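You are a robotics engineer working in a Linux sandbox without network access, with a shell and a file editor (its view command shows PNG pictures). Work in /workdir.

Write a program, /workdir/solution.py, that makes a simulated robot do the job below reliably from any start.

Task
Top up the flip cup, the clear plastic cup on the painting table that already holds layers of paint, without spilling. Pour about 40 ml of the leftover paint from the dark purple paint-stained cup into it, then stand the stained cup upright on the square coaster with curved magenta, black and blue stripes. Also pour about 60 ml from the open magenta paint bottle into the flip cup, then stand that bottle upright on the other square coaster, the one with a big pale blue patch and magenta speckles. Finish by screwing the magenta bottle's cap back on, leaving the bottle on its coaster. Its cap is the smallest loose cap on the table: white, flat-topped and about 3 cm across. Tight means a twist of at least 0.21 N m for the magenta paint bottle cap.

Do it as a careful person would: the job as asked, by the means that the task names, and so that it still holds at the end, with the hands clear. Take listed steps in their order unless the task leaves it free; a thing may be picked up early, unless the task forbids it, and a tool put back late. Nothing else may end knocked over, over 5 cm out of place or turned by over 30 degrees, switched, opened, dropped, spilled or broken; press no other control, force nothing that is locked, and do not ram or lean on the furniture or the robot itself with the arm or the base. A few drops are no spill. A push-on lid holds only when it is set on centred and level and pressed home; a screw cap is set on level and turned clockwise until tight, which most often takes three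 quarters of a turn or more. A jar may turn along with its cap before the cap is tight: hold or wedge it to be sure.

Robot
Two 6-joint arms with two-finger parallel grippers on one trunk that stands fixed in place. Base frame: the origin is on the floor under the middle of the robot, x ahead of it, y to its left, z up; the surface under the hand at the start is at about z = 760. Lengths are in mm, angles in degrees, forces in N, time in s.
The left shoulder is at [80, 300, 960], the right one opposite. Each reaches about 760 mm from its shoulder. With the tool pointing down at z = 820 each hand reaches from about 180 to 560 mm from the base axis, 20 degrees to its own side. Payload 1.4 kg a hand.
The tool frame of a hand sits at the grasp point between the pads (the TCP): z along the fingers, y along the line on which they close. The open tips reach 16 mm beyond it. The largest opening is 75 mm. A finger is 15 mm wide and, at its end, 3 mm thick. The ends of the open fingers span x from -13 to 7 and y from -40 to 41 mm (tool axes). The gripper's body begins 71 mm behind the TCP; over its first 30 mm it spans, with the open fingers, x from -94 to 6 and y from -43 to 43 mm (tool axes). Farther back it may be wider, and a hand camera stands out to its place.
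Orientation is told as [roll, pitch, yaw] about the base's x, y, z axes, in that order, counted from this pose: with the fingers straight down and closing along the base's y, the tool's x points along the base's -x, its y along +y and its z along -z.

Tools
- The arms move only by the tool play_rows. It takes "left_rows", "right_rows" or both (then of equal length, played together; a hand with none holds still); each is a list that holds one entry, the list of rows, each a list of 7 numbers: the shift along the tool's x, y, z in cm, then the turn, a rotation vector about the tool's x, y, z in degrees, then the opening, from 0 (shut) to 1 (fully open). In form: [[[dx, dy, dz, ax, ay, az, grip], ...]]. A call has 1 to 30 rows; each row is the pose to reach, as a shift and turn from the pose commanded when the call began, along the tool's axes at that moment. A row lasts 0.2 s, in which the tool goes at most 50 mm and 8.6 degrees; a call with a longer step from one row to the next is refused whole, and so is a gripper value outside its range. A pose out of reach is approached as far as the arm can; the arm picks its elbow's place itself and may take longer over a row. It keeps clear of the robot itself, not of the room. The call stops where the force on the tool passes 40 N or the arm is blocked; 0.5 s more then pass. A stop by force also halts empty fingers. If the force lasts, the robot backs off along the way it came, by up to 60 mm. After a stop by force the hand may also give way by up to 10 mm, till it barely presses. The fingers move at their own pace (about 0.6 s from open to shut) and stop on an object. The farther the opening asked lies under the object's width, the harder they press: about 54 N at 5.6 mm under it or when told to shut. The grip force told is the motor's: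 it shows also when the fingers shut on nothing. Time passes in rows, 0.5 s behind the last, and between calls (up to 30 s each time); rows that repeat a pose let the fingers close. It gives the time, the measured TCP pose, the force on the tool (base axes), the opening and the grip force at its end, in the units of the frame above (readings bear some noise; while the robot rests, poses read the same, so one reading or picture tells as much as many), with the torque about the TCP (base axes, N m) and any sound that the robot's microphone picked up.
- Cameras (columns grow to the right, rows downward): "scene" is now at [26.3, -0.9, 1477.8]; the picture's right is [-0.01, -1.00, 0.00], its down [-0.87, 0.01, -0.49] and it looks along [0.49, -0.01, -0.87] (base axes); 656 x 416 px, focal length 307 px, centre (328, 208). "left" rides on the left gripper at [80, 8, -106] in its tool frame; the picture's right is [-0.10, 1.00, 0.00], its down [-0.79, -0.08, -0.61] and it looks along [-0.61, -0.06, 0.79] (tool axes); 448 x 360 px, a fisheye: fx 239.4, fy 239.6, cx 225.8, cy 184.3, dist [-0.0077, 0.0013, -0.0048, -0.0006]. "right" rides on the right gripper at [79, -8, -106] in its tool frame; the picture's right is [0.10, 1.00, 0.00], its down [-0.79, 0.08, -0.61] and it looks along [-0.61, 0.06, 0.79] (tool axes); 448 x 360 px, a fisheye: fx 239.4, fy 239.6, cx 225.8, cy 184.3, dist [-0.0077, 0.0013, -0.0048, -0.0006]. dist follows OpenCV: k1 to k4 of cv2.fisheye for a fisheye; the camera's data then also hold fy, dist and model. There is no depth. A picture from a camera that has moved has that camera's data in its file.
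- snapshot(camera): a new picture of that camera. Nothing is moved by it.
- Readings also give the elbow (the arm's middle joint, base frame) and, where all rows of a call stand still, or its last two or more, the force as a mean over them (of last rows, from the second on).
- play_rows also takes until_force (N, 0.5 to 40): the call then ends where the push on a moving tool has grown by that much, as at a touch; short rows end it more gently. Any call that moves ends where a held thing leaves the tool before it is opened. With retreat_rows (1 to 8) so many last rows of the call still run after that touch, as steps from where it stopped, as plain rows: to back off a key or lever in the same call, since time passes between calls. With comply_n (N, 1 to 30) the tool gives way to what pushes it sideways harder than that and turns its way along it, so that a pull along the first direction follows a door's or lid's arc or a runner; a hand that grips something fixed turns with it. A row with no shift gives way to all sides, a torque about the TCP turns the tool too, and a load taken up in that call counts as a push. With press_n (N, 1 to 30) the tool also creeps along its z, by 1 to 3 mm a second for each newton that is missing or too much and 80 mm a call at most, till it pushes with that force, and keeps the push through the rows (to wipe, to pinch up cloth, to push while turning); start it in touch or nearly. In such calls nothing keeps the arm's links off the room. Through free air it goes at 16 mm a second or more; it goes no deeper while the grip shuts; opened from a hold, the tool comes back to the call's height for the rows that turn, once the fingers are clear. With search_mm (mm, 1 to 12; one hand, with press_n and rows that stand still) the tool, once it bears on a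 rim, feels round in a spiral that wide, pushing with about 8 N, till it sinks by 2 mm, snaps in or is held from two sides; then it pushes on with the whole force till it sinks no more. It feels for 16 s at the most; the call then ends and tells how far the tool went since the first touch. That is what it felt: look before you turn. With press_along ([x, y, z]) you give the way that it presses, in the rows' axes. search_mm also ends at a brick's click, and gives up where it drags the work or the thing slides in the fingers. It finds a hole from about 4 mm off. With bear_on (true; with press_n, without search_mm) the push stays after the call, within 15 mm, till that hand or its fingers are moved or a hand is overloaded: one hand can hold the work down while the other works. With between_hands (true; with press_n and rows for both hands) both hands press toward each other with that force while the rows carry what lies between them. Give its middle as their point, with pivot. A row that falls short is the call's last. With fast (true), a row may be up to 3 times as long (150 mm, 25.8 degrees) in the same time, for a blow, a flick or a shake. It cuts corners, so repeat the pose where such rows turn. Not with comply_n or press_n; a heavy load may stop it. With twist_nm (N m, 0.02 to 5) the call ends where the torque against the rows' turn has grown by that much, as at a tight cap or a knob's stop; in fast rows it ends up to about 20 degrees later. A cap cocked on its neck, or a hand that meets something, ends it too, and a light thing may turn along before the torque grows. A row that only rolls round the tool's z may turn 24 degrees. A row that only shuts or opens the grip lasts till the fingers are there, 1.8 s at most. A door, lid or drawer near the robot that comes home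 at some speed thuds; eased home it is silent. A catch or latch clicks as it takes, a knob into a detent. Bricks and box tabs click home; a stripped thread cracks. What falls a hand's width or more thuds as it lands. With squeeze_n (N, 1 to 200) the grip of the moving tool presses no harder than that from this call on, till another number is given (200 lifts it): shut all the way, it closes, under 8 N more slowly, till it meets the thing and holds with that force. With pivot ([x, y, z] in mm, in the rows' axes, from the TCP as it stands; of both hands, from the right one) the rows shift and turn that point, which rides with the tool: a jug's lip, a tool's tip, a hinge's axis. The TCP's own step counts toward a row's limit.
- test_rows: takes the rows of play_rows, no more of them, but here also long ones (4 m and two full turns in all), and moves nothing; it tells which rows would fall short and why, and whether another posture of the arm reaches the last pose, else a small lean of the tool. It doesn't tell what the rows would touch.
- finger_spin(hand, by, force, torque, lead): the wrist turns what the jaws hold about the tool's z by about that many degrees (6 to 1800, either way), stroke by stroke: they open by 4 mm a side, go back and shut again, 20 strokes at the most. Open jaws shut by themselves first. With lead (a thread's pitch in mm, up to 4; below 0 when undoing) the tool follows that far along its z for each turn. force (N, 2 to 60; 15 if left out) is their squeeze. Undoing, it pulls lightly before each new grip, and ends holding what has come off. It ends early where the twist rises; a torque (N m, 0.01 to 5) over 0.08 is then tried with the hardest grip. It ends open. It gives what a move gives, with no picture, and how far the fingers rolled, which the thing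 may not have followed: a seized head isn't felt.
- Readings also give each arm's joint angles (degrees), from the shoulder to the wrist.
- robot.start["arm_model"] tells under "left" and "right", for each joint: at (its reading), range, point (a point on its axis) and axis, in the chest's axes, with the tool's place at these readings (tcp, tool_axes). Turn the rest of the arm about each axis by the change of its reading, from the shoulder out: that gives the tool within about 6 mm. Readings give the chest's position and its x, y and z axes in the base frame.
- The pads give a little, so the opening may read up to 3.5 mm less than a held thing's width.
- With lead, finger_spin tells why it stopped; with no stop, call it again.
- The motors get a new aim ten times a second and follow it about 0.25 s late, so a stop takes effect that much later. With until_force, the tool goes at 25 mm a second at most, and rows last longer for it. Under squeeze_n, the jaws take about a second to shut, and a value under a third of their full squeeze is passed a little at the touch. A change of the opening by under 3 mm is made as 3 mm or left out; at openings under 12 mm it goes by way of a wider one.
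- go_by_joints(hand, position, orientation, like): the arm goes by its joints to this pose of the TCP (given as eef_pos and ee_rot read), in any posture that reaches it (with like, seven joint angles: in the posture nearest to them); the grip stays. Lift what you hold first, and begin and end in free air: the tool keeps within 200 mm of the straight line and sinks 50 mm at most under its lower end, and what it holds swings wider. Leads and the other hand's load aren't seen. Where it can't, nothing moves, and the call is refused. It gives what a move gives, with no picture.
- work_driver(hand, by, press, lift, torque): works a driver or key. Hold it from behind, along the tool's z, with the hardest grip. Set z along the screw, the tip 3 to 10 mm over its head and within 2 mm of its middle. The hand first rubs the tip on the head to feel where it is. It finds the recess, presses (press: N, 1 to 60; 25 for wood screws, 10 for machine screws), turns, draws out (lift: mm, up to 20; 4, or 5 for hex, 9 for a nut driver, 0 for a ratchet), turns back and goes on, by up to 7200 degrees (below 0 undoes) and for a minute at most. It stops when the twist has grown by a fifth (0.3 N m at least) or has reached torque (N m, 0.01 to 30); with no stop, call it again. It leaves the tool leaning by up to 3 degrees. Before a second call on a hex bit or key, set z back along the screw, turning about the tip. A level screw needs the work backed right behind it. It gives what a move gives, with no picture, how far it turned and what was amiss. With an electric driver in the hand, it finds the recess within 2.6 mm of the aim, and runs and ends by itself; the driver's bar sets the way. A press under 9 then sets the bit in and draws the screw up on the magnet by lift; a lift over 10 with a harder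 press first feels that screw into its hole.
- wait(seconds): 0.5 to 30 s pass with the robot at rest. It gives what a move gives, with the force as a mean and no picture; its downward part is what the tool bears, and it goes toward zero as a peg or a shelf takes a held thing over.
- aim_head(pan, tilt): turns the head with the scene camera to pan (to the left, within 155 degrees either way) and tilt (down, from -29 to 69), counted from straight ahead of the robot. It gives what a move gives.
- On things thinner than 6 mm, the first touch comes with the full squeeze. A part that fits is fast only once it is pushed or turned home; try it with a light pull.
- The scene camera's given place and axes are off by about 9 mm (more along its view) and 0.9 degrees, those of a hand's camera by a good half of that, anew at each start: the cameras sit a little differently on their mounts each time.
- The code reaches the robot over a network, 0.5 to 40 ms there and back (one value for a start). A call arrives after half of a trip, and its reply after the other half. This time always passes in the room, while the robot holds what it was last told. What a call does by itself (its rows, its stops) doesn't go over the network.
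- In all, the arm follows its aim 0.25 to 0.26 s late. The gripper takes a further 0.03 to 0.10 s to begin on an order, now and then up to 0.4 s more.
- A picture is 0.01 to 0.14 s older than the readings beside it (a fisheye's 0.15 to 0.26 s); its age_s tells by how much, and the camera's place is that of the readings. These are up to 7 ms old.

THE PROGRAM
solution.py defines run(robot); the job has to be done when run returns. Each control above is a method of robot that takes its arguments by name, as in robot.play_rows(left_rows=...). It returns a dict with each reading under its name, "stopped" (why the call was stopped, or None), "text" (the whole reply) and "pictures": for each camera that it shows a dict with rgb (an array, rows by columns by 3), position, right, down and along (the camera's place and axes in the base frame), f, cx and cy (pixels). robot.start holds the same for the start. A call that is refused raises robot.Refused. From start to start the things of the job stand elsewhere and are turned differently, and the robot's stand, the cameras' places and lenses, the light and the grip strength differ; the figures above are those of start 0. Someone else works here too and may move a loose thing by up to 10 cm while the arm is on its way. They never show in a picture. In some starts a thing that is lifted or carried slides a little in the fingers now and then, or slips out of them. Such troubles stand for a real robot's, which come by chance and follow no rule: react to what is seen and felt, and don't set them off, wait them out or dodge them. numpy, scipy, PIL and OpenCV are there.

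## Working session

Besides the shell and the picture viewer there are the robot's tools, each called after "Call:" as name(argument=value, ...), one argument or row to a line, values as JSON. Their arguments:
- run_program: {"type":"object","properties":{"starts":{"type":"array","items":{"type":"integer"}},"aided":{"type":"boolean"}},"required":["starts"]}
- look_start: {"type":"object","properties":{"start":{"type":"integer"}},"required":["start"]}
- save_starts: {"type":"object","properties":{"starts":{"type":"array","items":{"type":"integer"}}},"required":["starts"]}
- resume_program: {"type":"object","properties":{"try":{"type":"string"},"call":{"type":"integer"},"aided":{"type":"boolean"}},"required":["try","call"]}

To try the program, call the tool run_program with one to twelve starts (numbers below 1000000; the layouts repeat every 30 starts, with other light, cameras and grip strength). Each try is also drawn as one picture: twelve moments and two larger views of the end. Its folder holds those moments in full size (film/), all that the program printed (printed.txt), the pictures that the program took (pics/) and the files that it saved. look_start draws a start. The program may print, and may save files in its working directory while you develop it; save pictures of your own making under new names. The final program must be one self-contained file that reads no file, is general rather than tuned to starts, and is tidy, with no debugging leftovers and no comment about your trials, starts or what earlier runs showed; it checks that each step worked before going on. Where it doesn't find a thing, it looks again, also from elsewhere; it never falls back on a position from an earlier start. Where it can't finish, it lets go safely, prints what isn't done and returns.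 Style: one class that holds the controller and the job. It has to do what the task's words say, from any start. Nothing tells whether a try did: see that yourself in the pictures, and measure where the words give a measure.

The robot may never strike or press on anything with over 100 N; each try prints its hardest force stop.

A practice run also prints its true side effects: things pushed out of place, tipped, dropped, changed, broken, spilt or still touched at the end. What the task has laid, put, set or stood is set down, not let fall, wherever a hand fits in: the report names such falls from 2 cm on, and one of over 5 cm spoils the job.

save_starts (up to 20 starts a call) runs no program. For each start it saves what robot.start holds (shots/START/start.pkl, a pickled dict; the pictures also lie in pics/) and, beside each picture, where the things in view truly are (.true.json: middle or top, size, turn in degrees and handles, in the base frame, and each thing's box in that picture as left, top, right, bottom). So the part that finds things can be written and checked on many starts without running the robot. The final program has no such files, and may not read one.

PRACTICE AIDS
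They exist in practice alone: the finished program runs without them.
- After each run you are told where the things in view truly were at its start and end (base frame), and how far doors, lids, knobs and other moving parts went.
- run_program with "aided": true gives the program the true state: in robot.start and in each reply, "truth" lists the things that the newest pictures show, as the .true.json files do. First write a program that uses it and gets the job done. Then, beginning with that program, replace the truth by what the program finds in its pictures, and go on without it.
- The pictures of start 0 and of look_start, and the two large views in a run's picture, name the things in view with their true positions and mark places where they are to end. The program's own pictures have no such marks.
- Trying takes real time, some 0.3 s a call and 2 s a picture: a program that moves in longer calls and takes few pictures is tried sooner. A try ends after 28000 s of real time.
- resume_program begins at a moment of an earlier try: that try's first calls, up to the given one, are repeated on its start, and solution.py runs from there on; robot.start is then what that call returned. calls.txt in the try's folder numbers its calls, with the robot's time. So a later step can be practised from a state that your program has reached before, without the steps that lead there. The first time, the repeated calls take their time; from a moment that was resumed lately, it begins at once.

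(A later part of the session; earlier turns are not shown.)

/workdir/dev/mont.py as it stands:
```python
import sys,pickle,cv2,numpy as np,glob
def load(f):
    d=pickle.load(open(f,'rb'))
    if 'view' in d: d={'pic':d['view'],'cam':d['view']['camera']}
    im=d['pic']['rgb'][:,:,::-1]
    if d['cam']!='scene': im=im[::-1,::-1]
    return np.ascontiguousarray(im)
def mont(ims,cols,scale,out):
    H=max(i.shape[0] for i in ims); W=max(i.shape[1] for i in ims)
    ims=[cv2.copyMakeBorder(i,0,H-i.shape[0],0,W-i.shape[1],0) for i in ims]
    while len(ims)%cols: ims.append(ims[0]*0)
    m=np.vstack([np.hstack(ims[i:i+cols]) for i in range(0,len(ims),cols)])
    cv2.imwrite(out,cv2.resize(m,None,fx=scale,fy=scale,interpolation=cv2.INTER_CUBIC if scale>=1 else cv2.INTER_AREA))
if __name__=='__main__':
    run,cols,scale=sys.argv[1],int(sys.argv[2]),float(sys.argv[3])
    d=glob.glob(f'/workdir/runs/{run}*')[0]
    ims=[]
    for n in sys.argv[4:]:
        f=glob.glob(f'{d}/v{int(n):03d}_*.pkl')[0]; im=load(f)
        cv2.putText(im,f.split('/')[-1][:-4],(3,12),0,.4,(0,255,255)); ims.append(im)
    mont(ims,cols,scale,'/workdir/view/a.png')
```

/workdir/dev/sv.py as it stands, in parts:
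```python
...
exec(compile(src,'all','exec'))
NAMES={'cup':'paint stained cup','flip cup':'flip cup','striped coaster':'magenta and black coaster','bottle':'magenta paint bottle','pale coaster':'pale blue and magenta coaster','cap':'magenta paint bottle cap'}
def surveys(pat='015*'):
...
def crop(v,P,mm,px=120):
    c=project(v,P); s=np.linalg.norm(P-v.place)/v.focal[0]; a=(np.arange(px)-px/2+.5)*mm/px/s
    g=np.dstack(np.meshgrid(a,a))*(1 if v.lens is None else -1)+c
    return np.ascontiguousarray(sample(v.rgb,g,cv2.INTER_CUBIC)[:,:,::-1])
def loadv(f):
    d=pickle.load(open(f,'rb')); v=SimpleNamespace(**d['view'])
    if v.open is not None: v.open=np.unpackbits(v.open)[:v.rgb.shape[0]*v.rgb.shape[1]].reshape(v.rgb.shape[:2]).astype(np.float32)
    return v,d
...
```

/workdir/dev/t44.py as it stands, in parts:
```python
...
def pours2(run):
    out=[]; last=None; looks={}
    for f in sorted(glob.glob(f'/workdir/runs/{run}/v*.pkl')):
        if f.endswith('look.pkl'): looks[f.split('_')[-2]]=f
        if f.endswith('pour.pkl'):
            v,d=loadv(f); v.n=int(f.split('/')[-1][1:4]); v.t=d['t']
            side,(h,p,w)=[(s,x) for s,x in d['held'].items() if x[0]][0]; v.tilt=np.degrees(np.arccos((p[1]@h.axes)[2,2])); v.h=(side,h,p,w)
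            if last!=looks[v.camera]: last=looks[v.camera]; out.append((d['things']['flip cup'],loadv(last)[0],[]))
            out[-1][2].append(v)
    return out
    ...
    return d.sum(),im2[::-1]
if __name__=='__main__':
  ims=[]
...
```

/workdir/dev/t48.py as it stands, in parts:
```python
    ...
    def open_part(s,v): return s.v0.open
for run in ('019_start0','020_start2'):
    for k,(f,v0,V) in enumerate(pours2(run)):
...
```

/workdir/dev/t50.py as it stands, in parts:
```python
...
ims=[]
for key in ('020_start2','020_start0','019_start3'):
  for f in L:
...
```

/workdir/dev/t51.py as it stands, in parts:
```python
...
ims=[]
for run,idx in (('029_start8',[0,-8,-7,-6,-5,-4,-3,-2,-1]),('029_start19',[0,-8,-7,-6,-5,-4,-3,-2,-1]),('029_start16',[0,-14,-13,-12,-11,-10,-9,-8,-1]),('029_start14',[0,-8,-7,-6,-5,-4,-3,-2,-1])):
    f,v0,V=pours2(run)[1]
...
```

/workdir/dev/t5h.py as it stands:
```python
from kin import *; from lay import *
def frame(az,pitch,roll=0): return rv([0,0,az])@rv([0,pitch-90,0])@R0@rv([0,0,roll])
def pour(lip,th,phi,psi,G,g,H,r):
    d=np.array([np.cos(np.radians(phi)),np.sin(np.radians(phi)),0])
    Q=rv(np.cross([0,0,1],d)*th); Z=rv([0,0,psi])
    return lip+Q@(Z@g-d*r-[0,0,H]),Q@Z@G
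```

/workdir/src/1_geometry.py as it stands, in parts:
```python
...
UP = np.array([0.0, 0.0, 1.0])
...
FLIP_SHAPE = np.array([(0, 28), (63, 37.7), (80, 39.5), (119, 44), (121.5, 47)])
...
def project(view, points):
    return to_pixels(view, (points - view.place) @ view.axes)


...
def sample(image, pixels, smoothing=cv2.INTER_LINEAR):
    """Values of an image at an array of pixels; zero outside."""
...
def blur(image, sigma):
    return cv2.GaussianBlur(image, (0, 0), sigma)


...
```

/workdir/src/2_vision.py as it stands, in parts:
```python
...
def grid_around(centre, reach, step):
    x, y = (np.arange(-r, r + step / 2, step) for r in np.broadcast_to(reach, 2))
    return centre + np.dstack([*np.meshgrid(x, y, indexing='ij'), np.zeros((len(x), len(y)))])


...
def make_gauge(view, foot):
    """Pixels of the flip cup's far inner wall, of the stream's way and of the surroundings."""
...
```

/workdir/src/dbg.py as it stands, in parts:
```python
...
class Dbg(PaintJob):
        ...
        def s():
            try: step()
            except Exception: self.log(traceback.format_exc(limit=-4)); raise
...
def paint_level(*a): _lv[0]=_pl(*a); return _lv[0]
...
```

View /workdir/view/a.png

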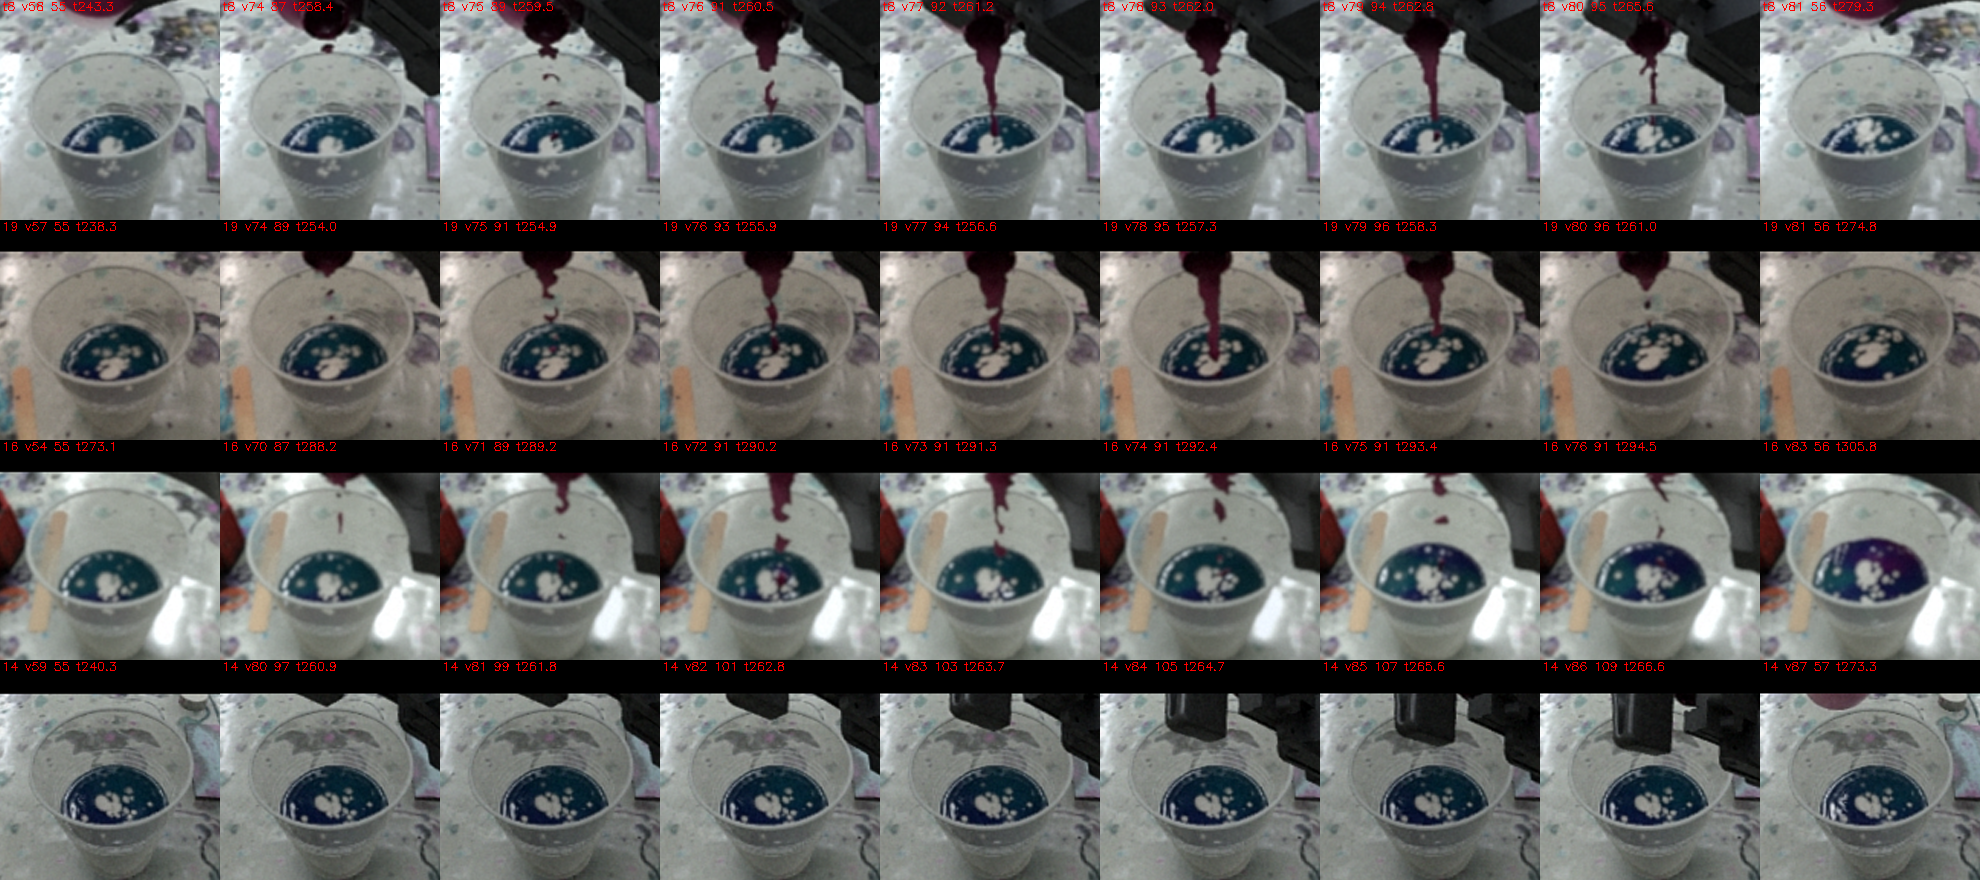

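```bash
cd /workdir/dev; export OMP_NUM_THREADS=1; cat > t52.py <<'E'
from sv import *
ims=[]
for run in ('019_start0','020_start0','029_start8','029_start19','029_start16'):
    F=sorted(glob.glob(f'/workdir/runs/{run}/v*.pkl'))
    P=[i for i,f in enumerate(F) if f.endswith('pour.pkl')]
    mid=[i for i in range(P[0],P[-1]) if i not in P]
    row=[]
    for part,cnt in ((mid,3),(range(P[-1]+1,len(F)),6)):
        C=[]
        for i in part:
            v,d=loadv(F[i]); f=d['things'].get('flip cup')
            if v.camera=='scene': continue
            c=project(v,f+60*UP); r=(f+60*UP-v.place)@v.axes
            if r[2]>0 and 40<c[0]<410 and 40<c[1]<320 and sample(v.open,c[None])[0]>.5:
                el=np.degrees(np.arcsin(-(f+60*UP-v.place)[2]/np.linalg.norm(r)))
                C.append((np.linalg.norm(r)+3*el,i,v,f))
        C.sort(key=lambda c:c[0]); C=C[:cnt]
        r=[]
        for _,i,v,f in C:
            im=crop(v,f+60*UP,150,200); cv2.putText(im,f'{run[:3]}_{run[9:]} v{i}',(2,10),0,.4,(0,0,255)); r.append(im)
        row+=r+[np.zeros((200,200,3),np.uint8)]*(cnt-len(r))
    ims+=row
mont(ims,9,1,'/workdir/view/a.png')
E
python3 t52.py
```

```text
(no output)
```

View /workdir/view/a.png

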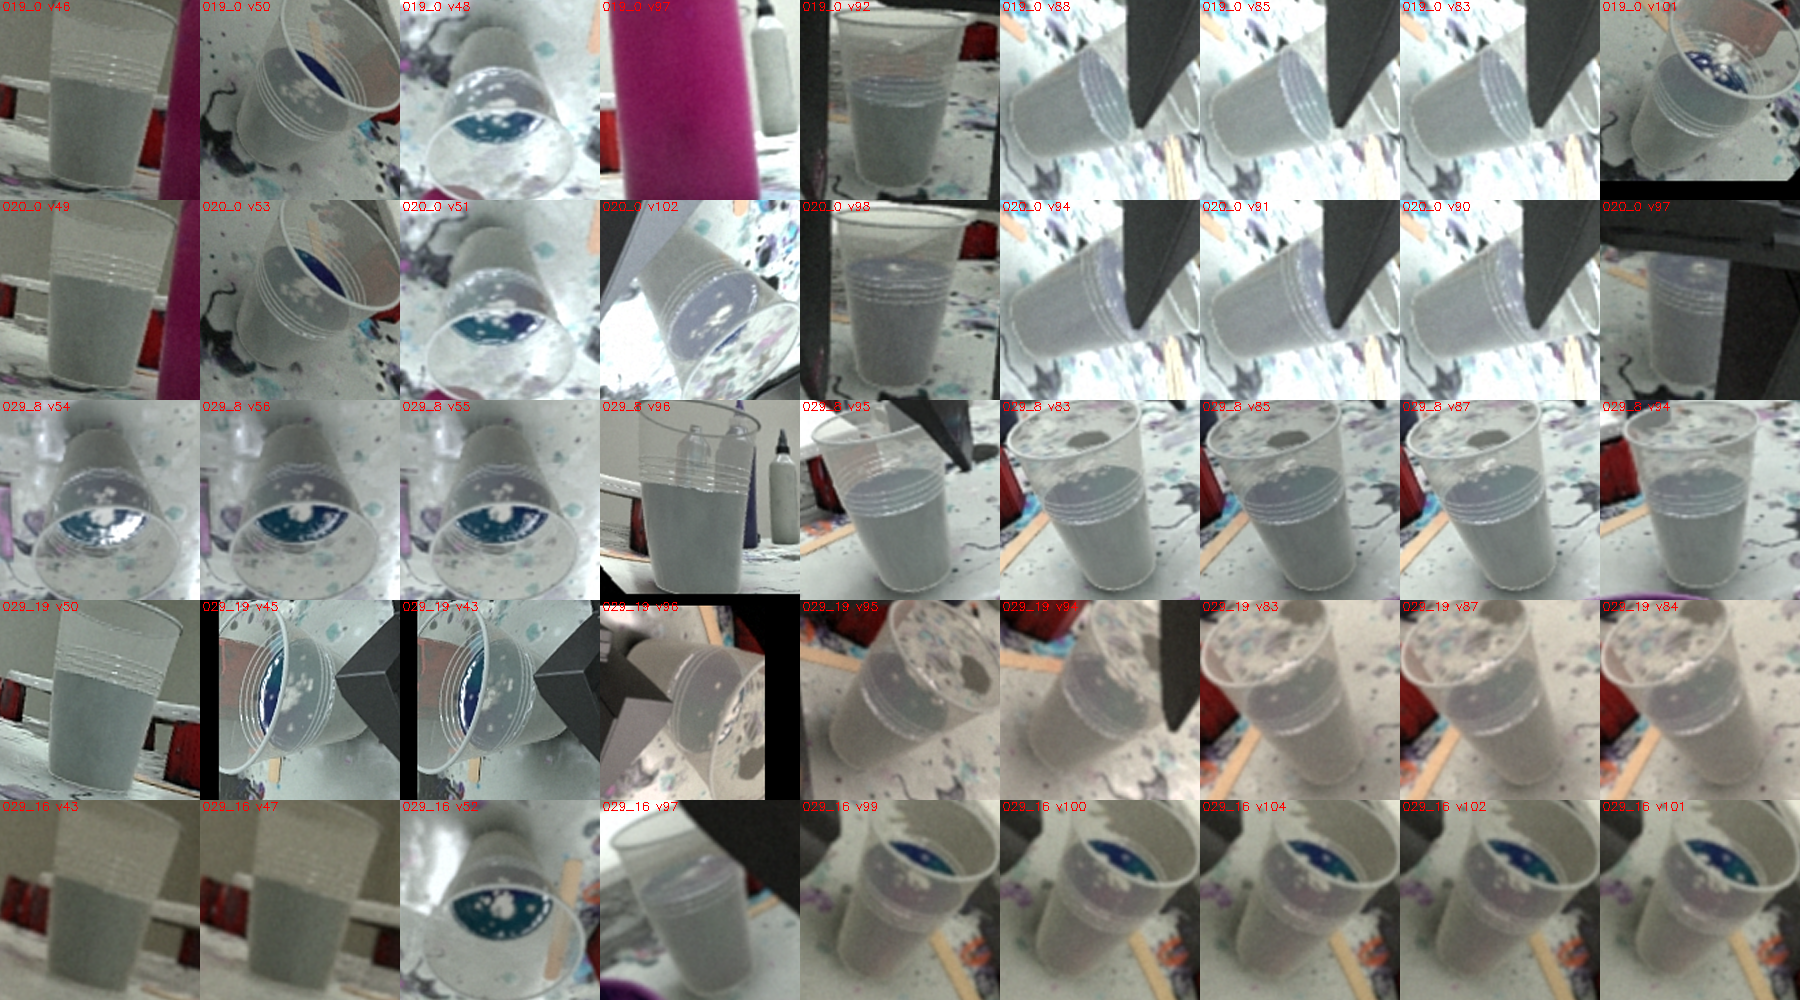

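```bash
cd /workdir/dev; export OMP_NUM_THREADS=1; cat > t53.py <<'E'
from t44 import *
ims=[]
for run in ['017_start0','017_start1','017_start2','017_start3','019_start0','019_start1','019_start2','019_start3','020_start0','020_start2','020_start4','020_start6','029_start8','029_start14','029_start16','029_start19']:
    try: P=pours2(run)
    except Exception as e: print(run,e); continue
    if len(P)<2: print(run,len(P)); continue
    f,v0,V=P[1]; g=make_gauge(v0,f)
    L0=paint_level(g,V[0],55,80)[0]
    pts=grid_around(f+L0*UP,30,.7); ok=np.linalg.norm((pts-f)[...,:2],axis=-1)<30
    rays=v0.place-pts; at=pts+rays*(f[2]+121-pts[...,2:])/rays[...,2:]; ok&=np.linalg.norm((at-f)[...,:2],axis=-1)<41
    px=project(v0,pts); S=[];L=[]
    for v in V:
        L.append(paint_level(g,v,55,100)[0]); s=sample(blur(v.rgb.mean(-1,dtype=np.float32),.8),px+g.creep)[ok]; S.append(s/s.mean())
    print(run,'gap',round(V[0].t-P[0][2][-1].t),'L0 %.1f'%L0,'end %.1f'%L[-1],' '.join('%d'%(100*np.std(s-S[1])) for s in S[2:24]))
E
python3 t53.py
```

```text
017_start0 1
017_start1 1
017_start2 1
017_start3 1
019_start0 gap 95 L0 64.8 end 65.1 2 2 2 2 3 3 3 3 3 3 3 3 3 3 3 4 3 16 27 33 30 30
019_start1 gap 94 L0 64.1 end 81.0 2 4 3 3 4 3 4 3 4 5 5 4 5 5 6 6 30 26 37 26 38 36
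019_start2 gap 96 L0 67.0 end 79.9 3 2 2 2 2 4 4 5 6 6 5 5 6 5 5 44 61 62 73 79 80 79
019_start3 gap 100 L0 68.6 end 82.8 3 3 5 6 5 6 6 7 8 9 9 8 8 10 9 9 9 36 36 52 60 66
020_start0 gap 92 L0 66.4 end 81.1 2 2 2 2 3 3 3 3 4 4 4 5 5 5 5 5 14 23 25 31 36 35
020_start2 gap 90 L0 67.8 end 81.8 14 11 15 10 10 15 13 16 19 13 14 7 15 10 14 14 14 31 42 45 46 57
020_start4 gap 90 L0 67.0 end 81.4 8 9 10 15 15 18 15 11 13 16 9 11 10 15 11 10 12 24 24 28 41 43
020_start6 gap 91 L0 67.3 end 81.2 4 6 10 11 11 9 13 14 11 13 14 13 14 14 14 13 12 42 69 68 76 78
029_start8 gap 92 L0 67.6 end 67.9 4 5 2 4 4 5 5 5 5 6 6 7 7 7 7 12 14 21 33 36 55 68
029_start14 gap 95 L0 68.4 end 68.1 7 5 7 8 7 7 6 7 8 9 8 10 9 8 7 7 8 7 7 10 8 9
029_start16 gap 136 L0 63.4 end 77.4 2 2 2 2 3 3 3 3 3 4 4 4 4 4 5 10 31 30 44 47 51 53
029_start19 gap 96 L0 70.3 end 70.6 4 3 3 3 4 4 4 4 4 5 5 5 5 5 5 5 10 18 31 45 54 72
```

```bash
cd /workdir/dev; export OMP_NUM_THREADS=1; cat > t51.py <<'E'
from t44 import *
ims=[]
for run,idx in (('029_start19',[-9,-7,-6,-5,-4,-3,-2,-1]),('019_start0',[-15,-13,-11,-9,-7,-5,-4,-1]),('019_start2',[15,16,17,18,19,20,21,22]),('020_start6',[16,17,18,19,20,21,22,23])):
    f,v0,V=pours2(run)[1]
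    for i in idx:
        v=V[i]; im=crop(v,f+85*UP,95,240)[::-1,::-1].copy(); cv2.putText(im,f'{run[-2:]} v{v.n} {v.tilt:.0f} t{v.t:.1f}',(2,10),0,.4,(0,0,255)); ims.append(im)
mont(ims,8,1,'/workdir/view/a.png')
E
python3 t51.py
```

```text
(no output)
```

View /workdir/view/a.png

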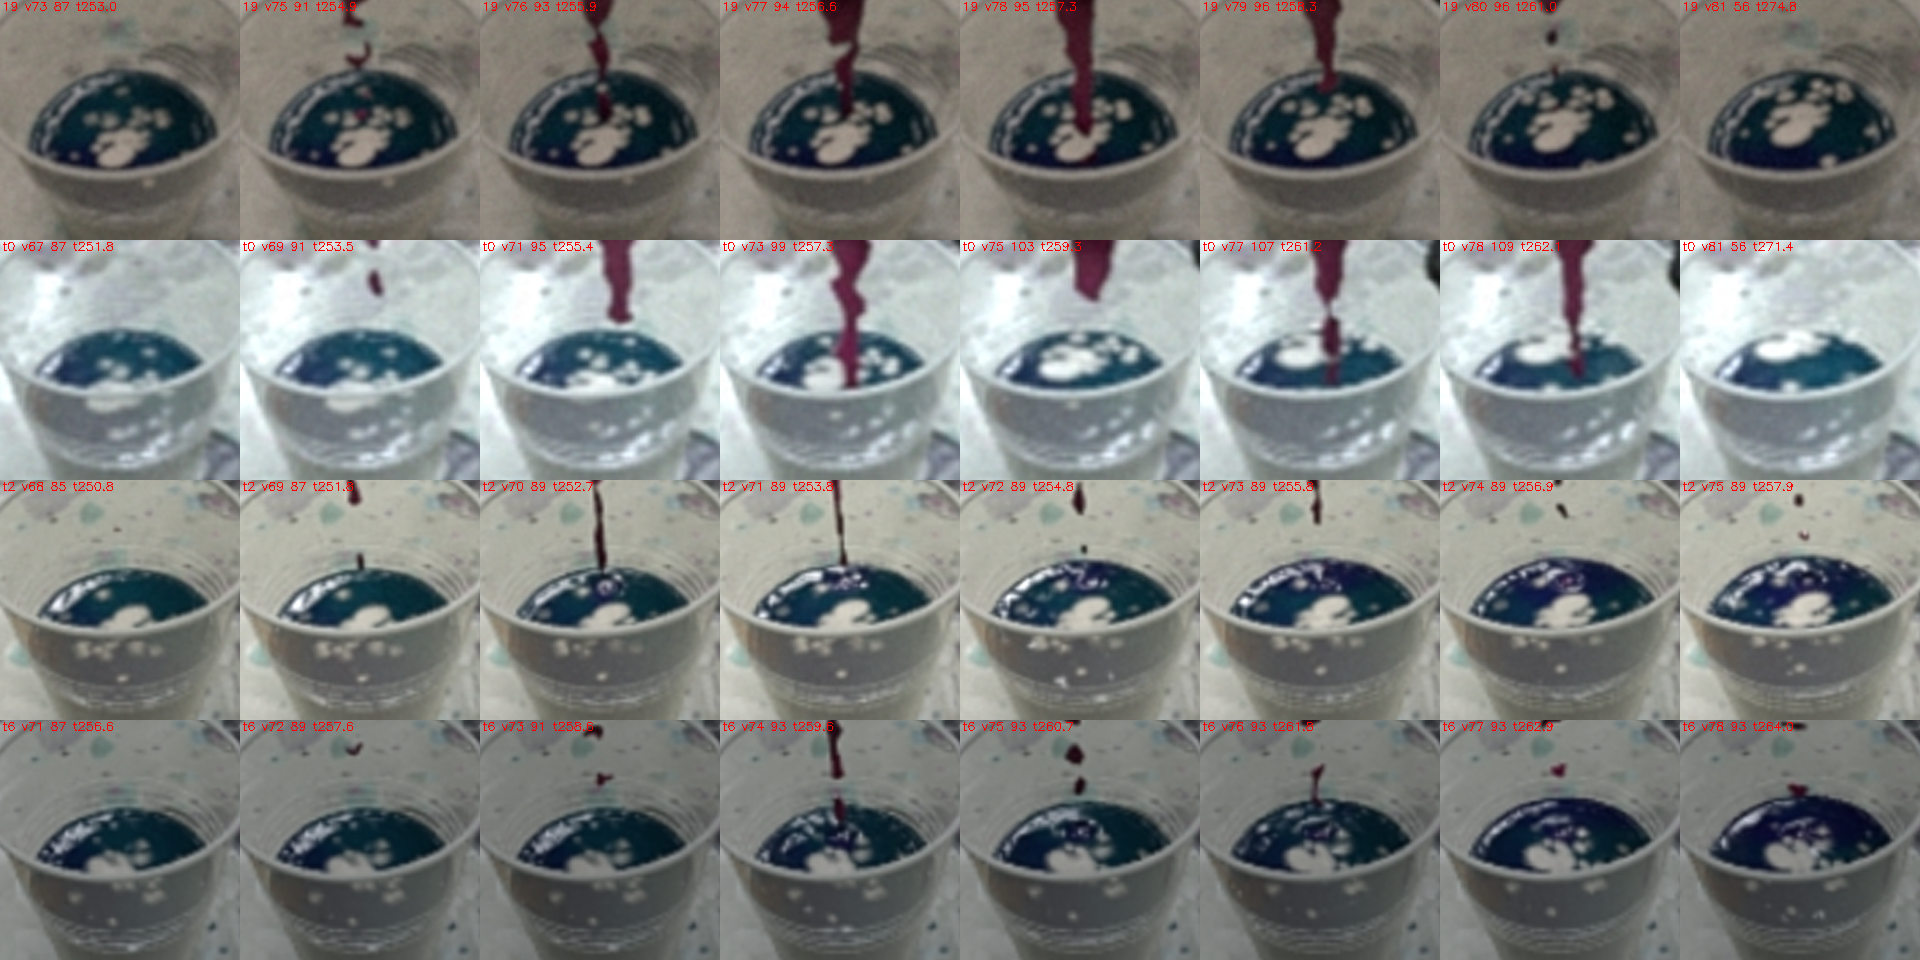

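```bash
cd /workdir/dev; export OMP_NUM_THREADS=1; cat > t54.py <<'E'
from t44 import *
RUNS=['019_start0','019_start1','019_start2','019_start3','020_start0','020_start2','020_start4','020_start6','029_start8','029_start14','029_start16','029_start19']
import os
if not os.path.exists('pours.pkl'):
    pickle.dump({r:pours2(r) for r in RUNS},open('pours.pkl','wb'))
PP=pickle.load(open('pours.pkl','rb'))
if __name__=='__main__':
  ims=[]
  for run in RUNS:
    for k in (0,1):
        f,v0,V=PP[run][k]; g=make_gauge(v0,f)
        L=[paint_level(g,v,50,100)[0] for v in V[:1]]; c0=g.creep.copy()
        for v in V: l=paint_level(g,v,50,100)[0]
        for v,l,c in ((V[0],L[0],c0),(V[-1],l,g.creep)):
            pts=grid_around(f+l*UP,42,.5); im=np.ascontiguousarray(sample(v.rgb,project(v0,pts)+c,cv2.INTER_CUBIC)[:,:,::-1]); cv2.putText(im,f'{run[:3]}_{run[9:]} {k} {l:.1f}',(2,10),0,.4,(0,0,255)); ims.append(im)
  mont(ims,12,1,'/workdir/view/a.png')
E
python3 t54.py
```

```text
(no output)
```

View /workdir/view/a.png

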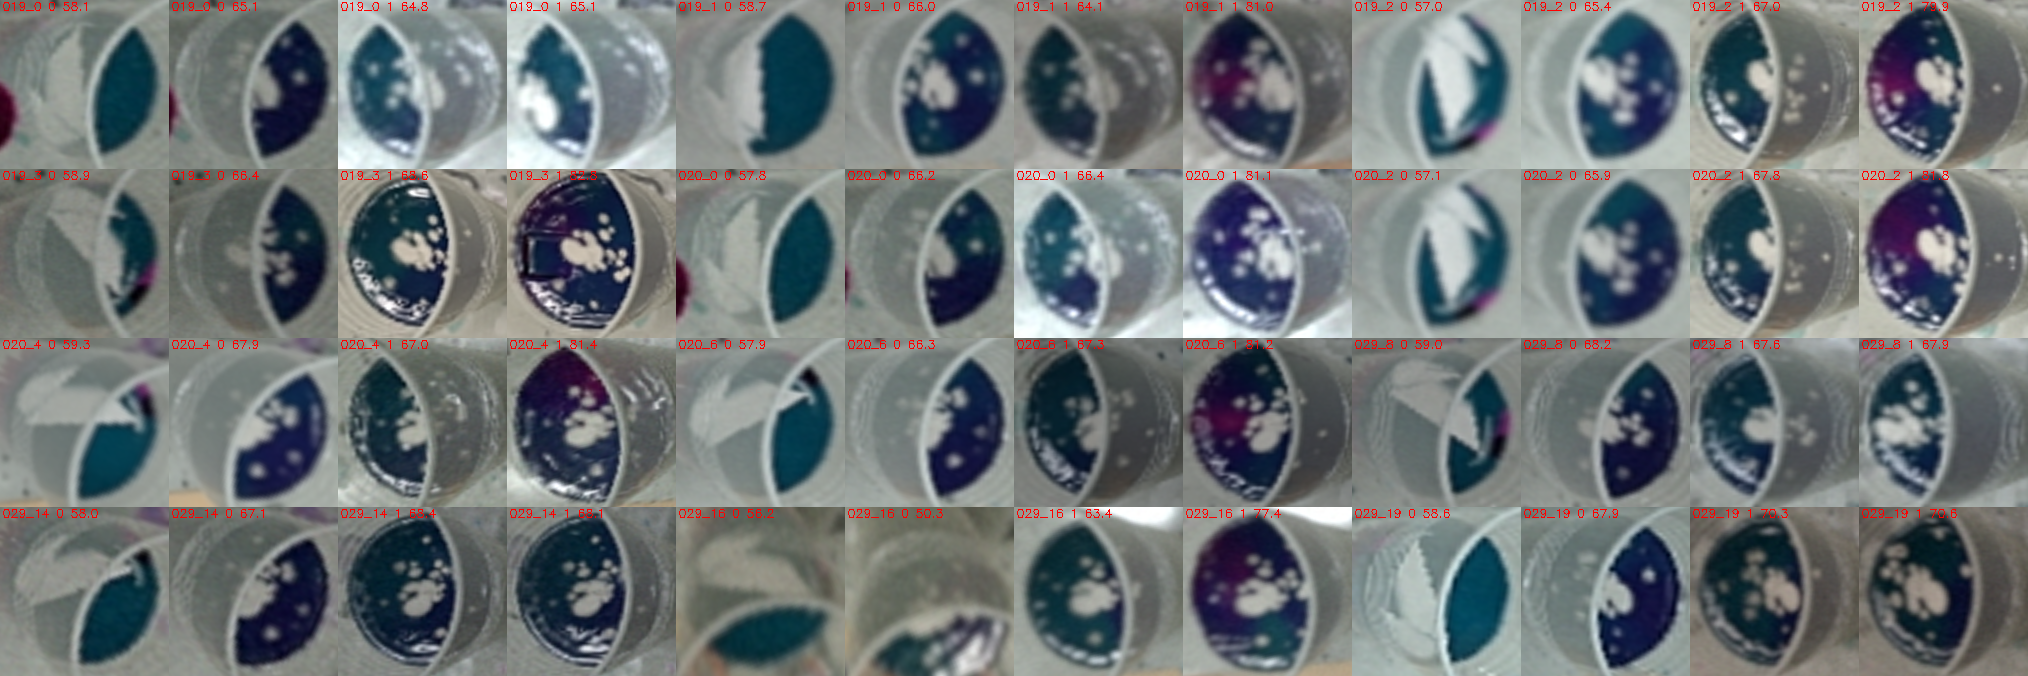

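```bash
cd /workdir/dev; export OMP_NUM_THREADS=1; cat > t55.py <<'E'
from t54 import *
RISE=np.arange(-3,30,.2)
def spots(view):
    green=blur(view.rgb[...,1].astype(np.float32),.7)
    return cv2.morphologyEx(green,cv2.MORPH_TOPHAT,np.ones((25,25),np.uint8))
def cell_setup(v0,f,L0,R=25):
    disc=grid_around(np.zeros(3),R,1.0).reshape(-1,3); disc=disc[np.linalg.norm(disc,axis=1)<R]
    pts=disc[None]+(L0+RISE)[:,None,None]*UP
    rays=v0.place-f-pts; at=pts+rays*(FLIP_SHAPE[-1,0]-pts[...,2:])/rays[...,2:]
    r=np.hypot(at[...,0],at[...,1])
    return project(v0,f+pts),r<41.5,r>52
def cell_level(S,ref,v,creep,through=.0):
    px,direct,behind=S; i0=int(np.argmin(np.abs(RISE)))
    now=sample(blur(v.rgb[...,1].astype(np.float32),.7),px+creep)
    first=sample(blur(ref.rgb[...,1].astype(np.float32),.7),px[i0])
    w=direct&direct[i0]; n=w.sum(1,keepdims=True)+1e-9
    a=(now-(now*w).sum(1,keepdims=True)/n)*w; b=(first-(first*w).sum(1,keepdims=True)/n)*w
    c=(a*b).sum(1)/np.sqrt((a*a).sum(1)*(b*b).sum(1)+1e-9)
    return RISE[c.argmax()],c.max(),w[i0].sum()
if __name__=='__main__':
  for run in RUNS:
    f,v0,V=PP[run][1]; g=make_gauge(v0,f); L0=paint_level(g,v0,55,80)[0]; S=cell_setup(v0,f,L0); R=[]
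    for v in V:
        l=paint_level(g,v,55,100)[0]; R.append((v.tilt,l-L0,*cell_level(S,v0,v,g.creep),v.t))
    R=np.array(R); i=max(int(np.argmax(R[:,2]>.9))-3,0) if R[:,2].max()>1 else len(R)-3
    print(run,'n',R[0,4],'pre',R[:i,2].min(initial=0),R[:i,2].max(initial=0)); print('   ',' '.join(f'{t:.0f}:{l:.1f}/{c:.1f}({m*100:.0f})' for t,l,c,m,_,_ in R[i:]))
E
python3 t55.py
```

```text
019_start0 n 455.0 pre -0.3999999999999977 2.6645352591003757e-15
    87:0.1/-0.2(99) 89:-0.1/-0.2(100) 91:-0.1/-0.2(100) 93:-0.0/2.8(99) 95:-0.0/5.8(97) 97:0.0/9.4(49) 99:0.2/-2.0(47) 101:0.1/4.4(73) 103:0.5/9.0(75) 105:0.4/12.8(75) 107:0.5/12.2(33) 109:-0.0/16.6(39) 56:0.4/21.4(44) 56:0.4/20.4(40) 56:0.3/20.6(39)
019_start1 n 467.0 pre 0.0 0.400000000000003
    87:-0.1/0.2(98) 89:-0.1/0.8(98) 91:1.6/0.6(78) 91:3.3/2.0(76) 91:5.9/0.0(53) 91:6.1/5.4(78) 91:6.8/-3.0(46) 92:8.0/8.6(78) 92:8.9/-3.0(74) 92:10.9/10.0(85) 92:10.2/-3.0(76) 92:11.4/10.6(86) 93:11.4/-2.4(80) 93:9.9/-2.8(74) 94:12.0/-2.8(71) 95:13.8/-0.2(75) 56:16.5/14.8(96) 56:16.6/14.6(94) 56:16.7/14.6(94)
019_start2 n 493.0 pre 0.0 2.6645352591003757e-15
    84:0.2/0.0(100) 85:0.2/0.0(100) 87:0.2/0.0(100) 89:1.4/1.0(95) 89:3.8/3.2(93) 89:5.4/5.0(92) 89:6.3/6.6(96) 89:6.6/7.6(90) 89:8.0/8.4(97) 89:8.7/8.6(95) 89:9.3/9.4(97) 89:9.4/9.4(97) 90:9.6/11.0(97) 91:9.9/11.2(92) 92:11.6/11.8(90) 56:13.0/13.4(98) 55:13.1/13.4(96) 55:12.9/13.2(97)
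019_start3 n 1331.0 pre 0.0 2.6645352591003757e-15
    87:0.1/0.0(99) 89:0.2/0.0(99) 91:0.2/0.0(99) 93:0.8/1.6(93) 95:2.2/2.6(97) 95:5.2/4.4(90) 95:6.6/7.2(96) 95:7.6/8.0(94) 95:9.4/9.4(95) 95:10.3/10.2(96) 95:10.4/11.2(92) 96:10.4/11.0(90) 96:11.1/11.8(94) 97:11.5/11.8(91) 97:12.9/13.4(88) 56:14.4/13.4(93) 56:14.4/13.4(93) 56:14.4/13.4(93)
020_start0 n 527.0 pre 0.0 0.20000000000000284
    85:0.1/0.0(99) 88:-0.0/0.0(100) 89:0.0/0.0(100) 91:1.0/2.0(99) 91:3.0/4.0(98) 91:4.1/4.8(90) 91:5.9/6.0(93) 91:6.1/7.2(87) 91:6.9/8.2(75) 91:7.8/8.8(91) 91:8.4/8.8(95) 91:8.8/9.6(94) 91:8.6/9.4(87) 92:9.0/10.6(85) 93:9.2/10.2(77) 94:10.8/11.4(91) 94:12.0/13.0(88) 56:14.7/13.8(80) 56:14.7/13.6(85) 56:14.8/13.2(82)
020_start2 n 506.0 pre -0.5999999999999979 0.0
    91:-0.3/-0.4(100) 93:0.2/-0.4(96) 95:0.5/0.8(92) 95:2.2/2.0(91) 95:3.7/3.4(94) 95:4.4/4.8(98) 95:5.7/5.4(95) 95:5.8/6.0(92) 95:6.9/6.8(95) 95:7.2/7.0(95) 95:7.9/7.0(96) 95:8.3/8.2(95) 95:8.3/8.6(96) 96:8.7/8.0(84) 97:8.8/9.4(84) 98:9.2/10.4(95) 99:10.1/9.8(87) 99:12.6/13.2(87) 56:13.9/14.0(99) 56:14.2/13.8(97) 56:14.2/13.8(98)
020_start4 n 539.0 pre -0.799999999999998 0.400000000000003
    88:-0.5/0.0(96) 89:-0.7/0.0(95) 91:-1.4/0.0(92) 93:0.3/1.2(93) 93:1.5/2.8(94) 93:3.4/4.4(95) 93:3.7/5.6(89) 93:5.1/6.6(95) 93:5.8/6.4(95) 93:6.3/7.6(94) 93:6.8/8.6(93) 93:7.6/8.4(89) 93:8.0/8.8(89) 93:8.7/9.8(92) 93:8.5/9.6(93) 94:8.4/9.6(92) 95:8.4/9.4(88) 96:8.7/10.4(91) 97:8.1/11.4(82) 98:10.9/12.0(88) 98:13.2/14.6(93) 55:14.5/15.0(91) 55:14.4/15.0(90) 55:14.4/15.0(90)
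020_start6 n 593.0 pre 0.0 0.20000000000000284
    87:0.4/0.2(99) 89:0.5/0.2(99) 91:0.5/0.2(99) 93:1.6/1.4(86) 93:4.6/4.0(90) 93:5.6/5.2(88) 93:6.8/6.0(81) 93:8.1/7.8(84) 93:8.6/9.2(93) 93:9.6/9.2(85) 93:9.7/10.2(93) 93:10.5/10.6(84) 94:10.4/10.8(89) 95:11.2/10.8(84) 96:11.8/11.0(79) 56:13.9/13.8(94) 56:13.7/13.8(94) 56:14.0/14.0(94)
029_start8 n 657.0 pre 0.0 0.20000000000000284
    85:0.2/0.0(99) 87:0.2/0.2(99) 89:0.2/0.0(96) 91:0.1/1.6(99) 92:0.3/2.2(97) 93:0.3/4.4(98) 94:0.3/4.8(87) 95:0.4/11.8(86) 56:0.3/16.2(69)
029_start14 n 1358.0 pre -0.3999999999999977 0.0
    107:-0.6/-0.4(94) 109:-0.5/-0.4(95) 57:-0.6/-0.6(82)
029_start16 n 1172.0 pre 0.0 0.20000000000000284
    83:-0.1/0.2(99) 85:-0.2/0.2(99) 87:-0.1/0.2(99) 89:-0.2/1.0(99) 91:2.6/4.0(91) 91:4.5/5.4(98) 91:7.9/8.0(96) 91:8.0/9.2(95) 91:9.7/10.0(96) 92:9.7/9.2(86) 93:10.3/11.6(94) 93:12.0/13.4(92) 93:12.1/14.2(93) 93:12.6/15.4(93) 93:14.5/15.6(96) 56:13.9/15.4(95)
029_start19 n 1398.0 pre 0.0 0.20000000000000284
    85:0.1/0.2(96) 87:0.2/0.2(96) 89:0.1/0.2(96) 91:0.1/1.0(96) 93:0.1/2.0(96) 94:0.2/3.8(95) 95:0.2/5.0(80) 96:0.3/7.6(89) 96:-0.0/13.8(78) 56:0.3/18.0(74)
```

```bash
cd /workdir; grep -n -i "ml\b\|ML_PER\|volume" dev/t*.py dev/e*.py | cut -c1-200 | head -20; grep -n -i "ML_PER_MM\|def .*volume\|ml" dev/src_v19/1_geometry.py dev/src_v20/1_geometry.py runs/017_start0/solution.py runs/019_start0/solution.py | cut -c1-200 | head -30; python3 - <<'E'
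import json
for t in json.load(open('/workdir/shots/0/pics/000_scene.true.json')) if True else []:
    print(t)
E
```

```text
dev/t6.py:16:# hold volume against tilt
runs/017_start0/solution.py:480:def volume_below(level):
runs/019_start0/solution.py:480:def volume_below(level):
time_s
things
```

```bash
cd /workdir; cat dev/t6.py; sed -n 470,490p runs/019_start0/solution.py; grep -n "volume_below\|PACKING\|WALL" runs/019_start0/solution.py runs/020_start0/solution.py dev/src_v20/*.py | head -20; grep -n "ML_\|POURS" -A1 dev/src_v20/*.py runs/020_start0/solution.py | head -40; python3 - <<'E'
import json
for t in json.load(open('/workdir/shots/0/pics/000_scene.true.json'))['things']:
    print(t)
E
```

```text
from kin import *; from lay import *
from t5h import *
for side in(1,-1):
  for pit in(40,50,60,70,80):
    G=rv([-7*side,0,0])@frame(0,pit); g=np.array([0,43*side,118])
    rels=range(90,286,15) if side==1 else range(75,271,15)
    if pit==40: print('pinch',side,*[f'{a:9d}' for a in rels])
    row=[]
    for rel in rels:
        w=[]
        for i in(0,9,15):
            L=LAY[i]
            w.append(max((min(ik('left',*pour(np.array([*L['flip'],903+max(0,55-t)*1.5]),t,psi+rel,psi,G,g,124,44))[1] for t in (40,60,72,82)),psi) for psi in range(-110,41,10)))
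        m=min(w); row.append(f'{m[0]:4.0f}@{m[1]:4d}')
    print(f'{pit:7d}',*row)
# hold volume against tilt
prof=np.array([[1,27],[20,30],[40,33],[63,37],[80,38.5],[118,43],[124,44]])
z=np.arange(1.5,124,1.);x=np.arange(-45,45,.5);R=np.interp(z,*prof.T)[:,None];wd=2*np.sqrt(np.maximum(R**2-x**2,0))
for t in range(40,86,5):
    a=np.radians(t); print(t,round((wd*((z[:,None]-124)*np.cos(a)-(x-44)*np.sin(a)<0)).sum()*.5/1000),end='; ')
print()
prof=np.array([[1,27.5],[127,27.5],[135,25],[156,11],[170,11]])
z=np.arange(1.5,170,1.);R=np.interp(z,*prof.T)[:,None];wd=2*np.sqrt(np.maximum(R**2-x**2,0))
for t in range(50,116,5):
    a=np.radians(t); print(t,round((wd*((z[:,None]-170)*np.cos(a)-(x-11)*np.sin(a)<0)).sum()*.5/1000),end='; ')
        changes = trials @ spread
        rotations = Rotation.from_rotvec(changes[:, 3:], degrees=True).as_matrix()
        feet = pivot + changes[:, :3] + rotations @ (foot - pivot)
        match = joint_likeness(name, views, masks, feet, rotations @ axes, sigma)
        best = trials[np.argsort(0.004 * (trials ** 2).sum(1) - match)[:40]]
        mean, scatter = best.mean(0), 1.5 * np.cov(best.T) + 1e-4 * np.eye(len(spread))
    feet, axes = feet[:1], rotations[:1] @ axes
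    return feet[0], axes[0], joint_likeness(name, views, masks, feet, axes, 1.0)[0]


def volume_below(level):
    """Millilitres that the flip cup holds up to a height."""
    heights = np.linspace(0, level, 200)
    return np.pi * np.mean((np.interp(heights, *FLIP_SHAPE.T) - CUP_WALL) ** 2) * level / 1000


def make_gauge(view, foot):
    """Pixels of the flip cup's far inner wall by height and angle, and of its surroundings."""
    away = np.degrees(np.arctan2(*(foot - view.place)[1::-1]))
    arc = np.array([heading(away + angle) for angle in np.linspace(-60, 60, 49)])
    radii = np.interp(LEVELS, *FLIP_SHAPE.T) - CUP_WALL
runs/019_start0/solution.py:61:CUP_WALL = 0.7
runs/019_start0/solution.py:384:        paint = circle * (np.interp(view.level, *shape.T) - CUP_WALL) + view.level * UP
runs/019_start0/solution.py:480:def volume_below(level):
runs/019_start0/solution.py:483:    return np.pi * np.mean((np.interp(heights, *FLIP_SHAPE.T) - CUP_WALL) ** 2) * level / 1000
runs/019_start0/solution.py:490:    radii = np.interp(LEVELS, *FLIP_SHAPE.T) - CUP_WALL
runs/019_start0/solution.py:1262:        wanted = self.wanted.setdefault(name, volume_below(base) + amount)
runs/019_start0/solution.py:1267:            self.note(view, tilt, self.level, amount - wanted + volume_below(self.level), 10 * contrast)
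runs/019_start0/solution.py:1268:            return wanted - volume_below(self.level)
runs/020_start0/solution.py:60:CUP_WALL = 0.7
runs/020_start0/solution.py:394:        paint = circle * (np.interp(view.level, *shape.T) - CUP_WALL) + view.level * UP
runs/020_start0/solution.py:504:def volume_below(level):
runs/020_start0/solution.py:507:    return np.pi * np.mean((np.interp(heights, *FLIP_SHAPE.T) - CUP_WALL) ** 2) * level / 1000
runs/020_start0/solution.py:514:    radii = np.interp(LEVELS, *FLIP_SHAPE.T) - CUP_WALL
runs/020_start0/solution.py:1301:        wanted = self.wanted.setdefault(name, volume_below(base) + amount)
runs/020_start0/solution.py:1306:            self.note(view, tilt, self.level, amount - wanted + volume_below(self.level), 10 * contrast)
runs/020_start0/solution.py:1307:            return wanted - volume_below(self.level)
dev/src_v20/1_geometry.py:60:CUP_WALL = 0.7
dev/src_v20/2_vision.py:107:        paint = circle * (np.interp(view.level, *shape.T) - CUP_WALL) + view.level * UP
dev/src_v20/2_vision.py:217:def volume_below(level):
dev/src_v20/2_vision.py:220:    return np.pi * np.mean((np.interp(heights, *FLIP_SHAPE.T) - CUP_WALL) ** 2) * level / 1000
{'name': 'paint stained cup', 'centre': [477.0, 259.0, 822.0], 'size': [92.0, 89.0, 124.0], 'yaw': 174.0, 'tilt': 0, 'foot_top_z': [760.0, 884.0], 'box': [197, 158, 242, 210]}
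{'name': 'flip cup', 'centre': [590.0, -34.0, 822.0], 'size': [92.0, 89.0, 124.0], 'yaw': -175.0, 'tilt': 0, 'foot_top_z': [760.0, 884.0], 'box': [319, 123, 357, 174]}
{'name': 'magenta and black coaster', 'centre': [327.0, 208.0, 763.0], 'size': [100.0, 100.0, 7.0], 'yaw': 76.0, 'tilt': 0, 'foot_top_z': [760.0, 767.0], 'box': [215, 229, 268, 275]}
{'name': 'magenta paint bottle', 'centre': [579.0, -152.0, 845.0], 'size': [58.0, 58.0, 170.0], 'yaw': 139.0, 'tilt': 0, 'foot_top_z': [760.0, 930.0], 'box': [368, 122, 396, 176]}
{'name': 'pale blue and magenta coaster', 'centre': [441.0, -2.0, 763.0], 'size': [100.0, 100.0, 7.0], 'yaw': -65.0, 'tilt': 0, 'foot_top_z': [760.0, 767.0], 'box': [302, 189, 352, 233]}
{'name': 'magenta paint bottle cap', 'centre': [420.0, -110.0, 768.0], 'size': [32.0, 31.0, 17.0], 'yaw': -90.0, 'tilt': 0, 'foot_top_z': [760.0, 777.0], 'box': [361, 209, 374, 222]}
{'name': 'toothpick', 'centre': [677.0, 255.0, 761.0], 'size': [70.0, 2.0, 2.0], 'yaw': -66.0, 'tilt': 0, 'foot_top_z': [760.0, 762.0]}
{'name': 'purple coated stir stick', 'centre': [700.0, -350.0, 761.0], 'size': [150.0, 17.0, 2.0], 'yaw': -4.0, 'tilt': 0, 'foot_top_z': [760.0, 762.0], 'box': [433, 119, 442, 146]}
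{'name': 'clean stir stick', 'centre': [696.0, -380.0, 761.0], 'size': [150.0, 17.0, 2.0], 'yaw': -1.0, 'tilt': 0, 'foot_top_z': [760.0, 762.0], 'box': [441, 120, 452, 144]}
{'name': 'clean stir stick', 'centre': [692.0, -410.0, 761.0], 'size': [150.0, 17.0, 2.0], 'yaw': 2.0, 'tilt': 0, 'foot_top_z': [760.0, 762.0], 'box': [450, 121, 459, 139]}
{'name': 'plastic riser', 'centre': [718.0, 476.0, 791.0], 'size': [84.0, 84.0, 62.0], 'yaw': -90.0, 'tilt': 0, 'foot_top_z': [760.0, 822.0], 'box': [179, 126, 188, 137]}
{'name': 'orange stained stir stick', 'centre': [668.0, 56.0, 761.0], 'size': [150.0, 17.0, 2.0], 'yaw': -85.0, 'tilt': 0, 'foot_top_z': [760.0, 762.0], 'box': [282, 142, 331, 150]}
{'name': 'plastic riser', 'centre': [739.0, 44.0, 791.0], 'size': [84.0, 84.0, 62.0], 'yaw': -90.0, 'tilt': 0, 'foot_top_z': [760.0, 822.0], 'box': [297, 108, 325, 139]}
```

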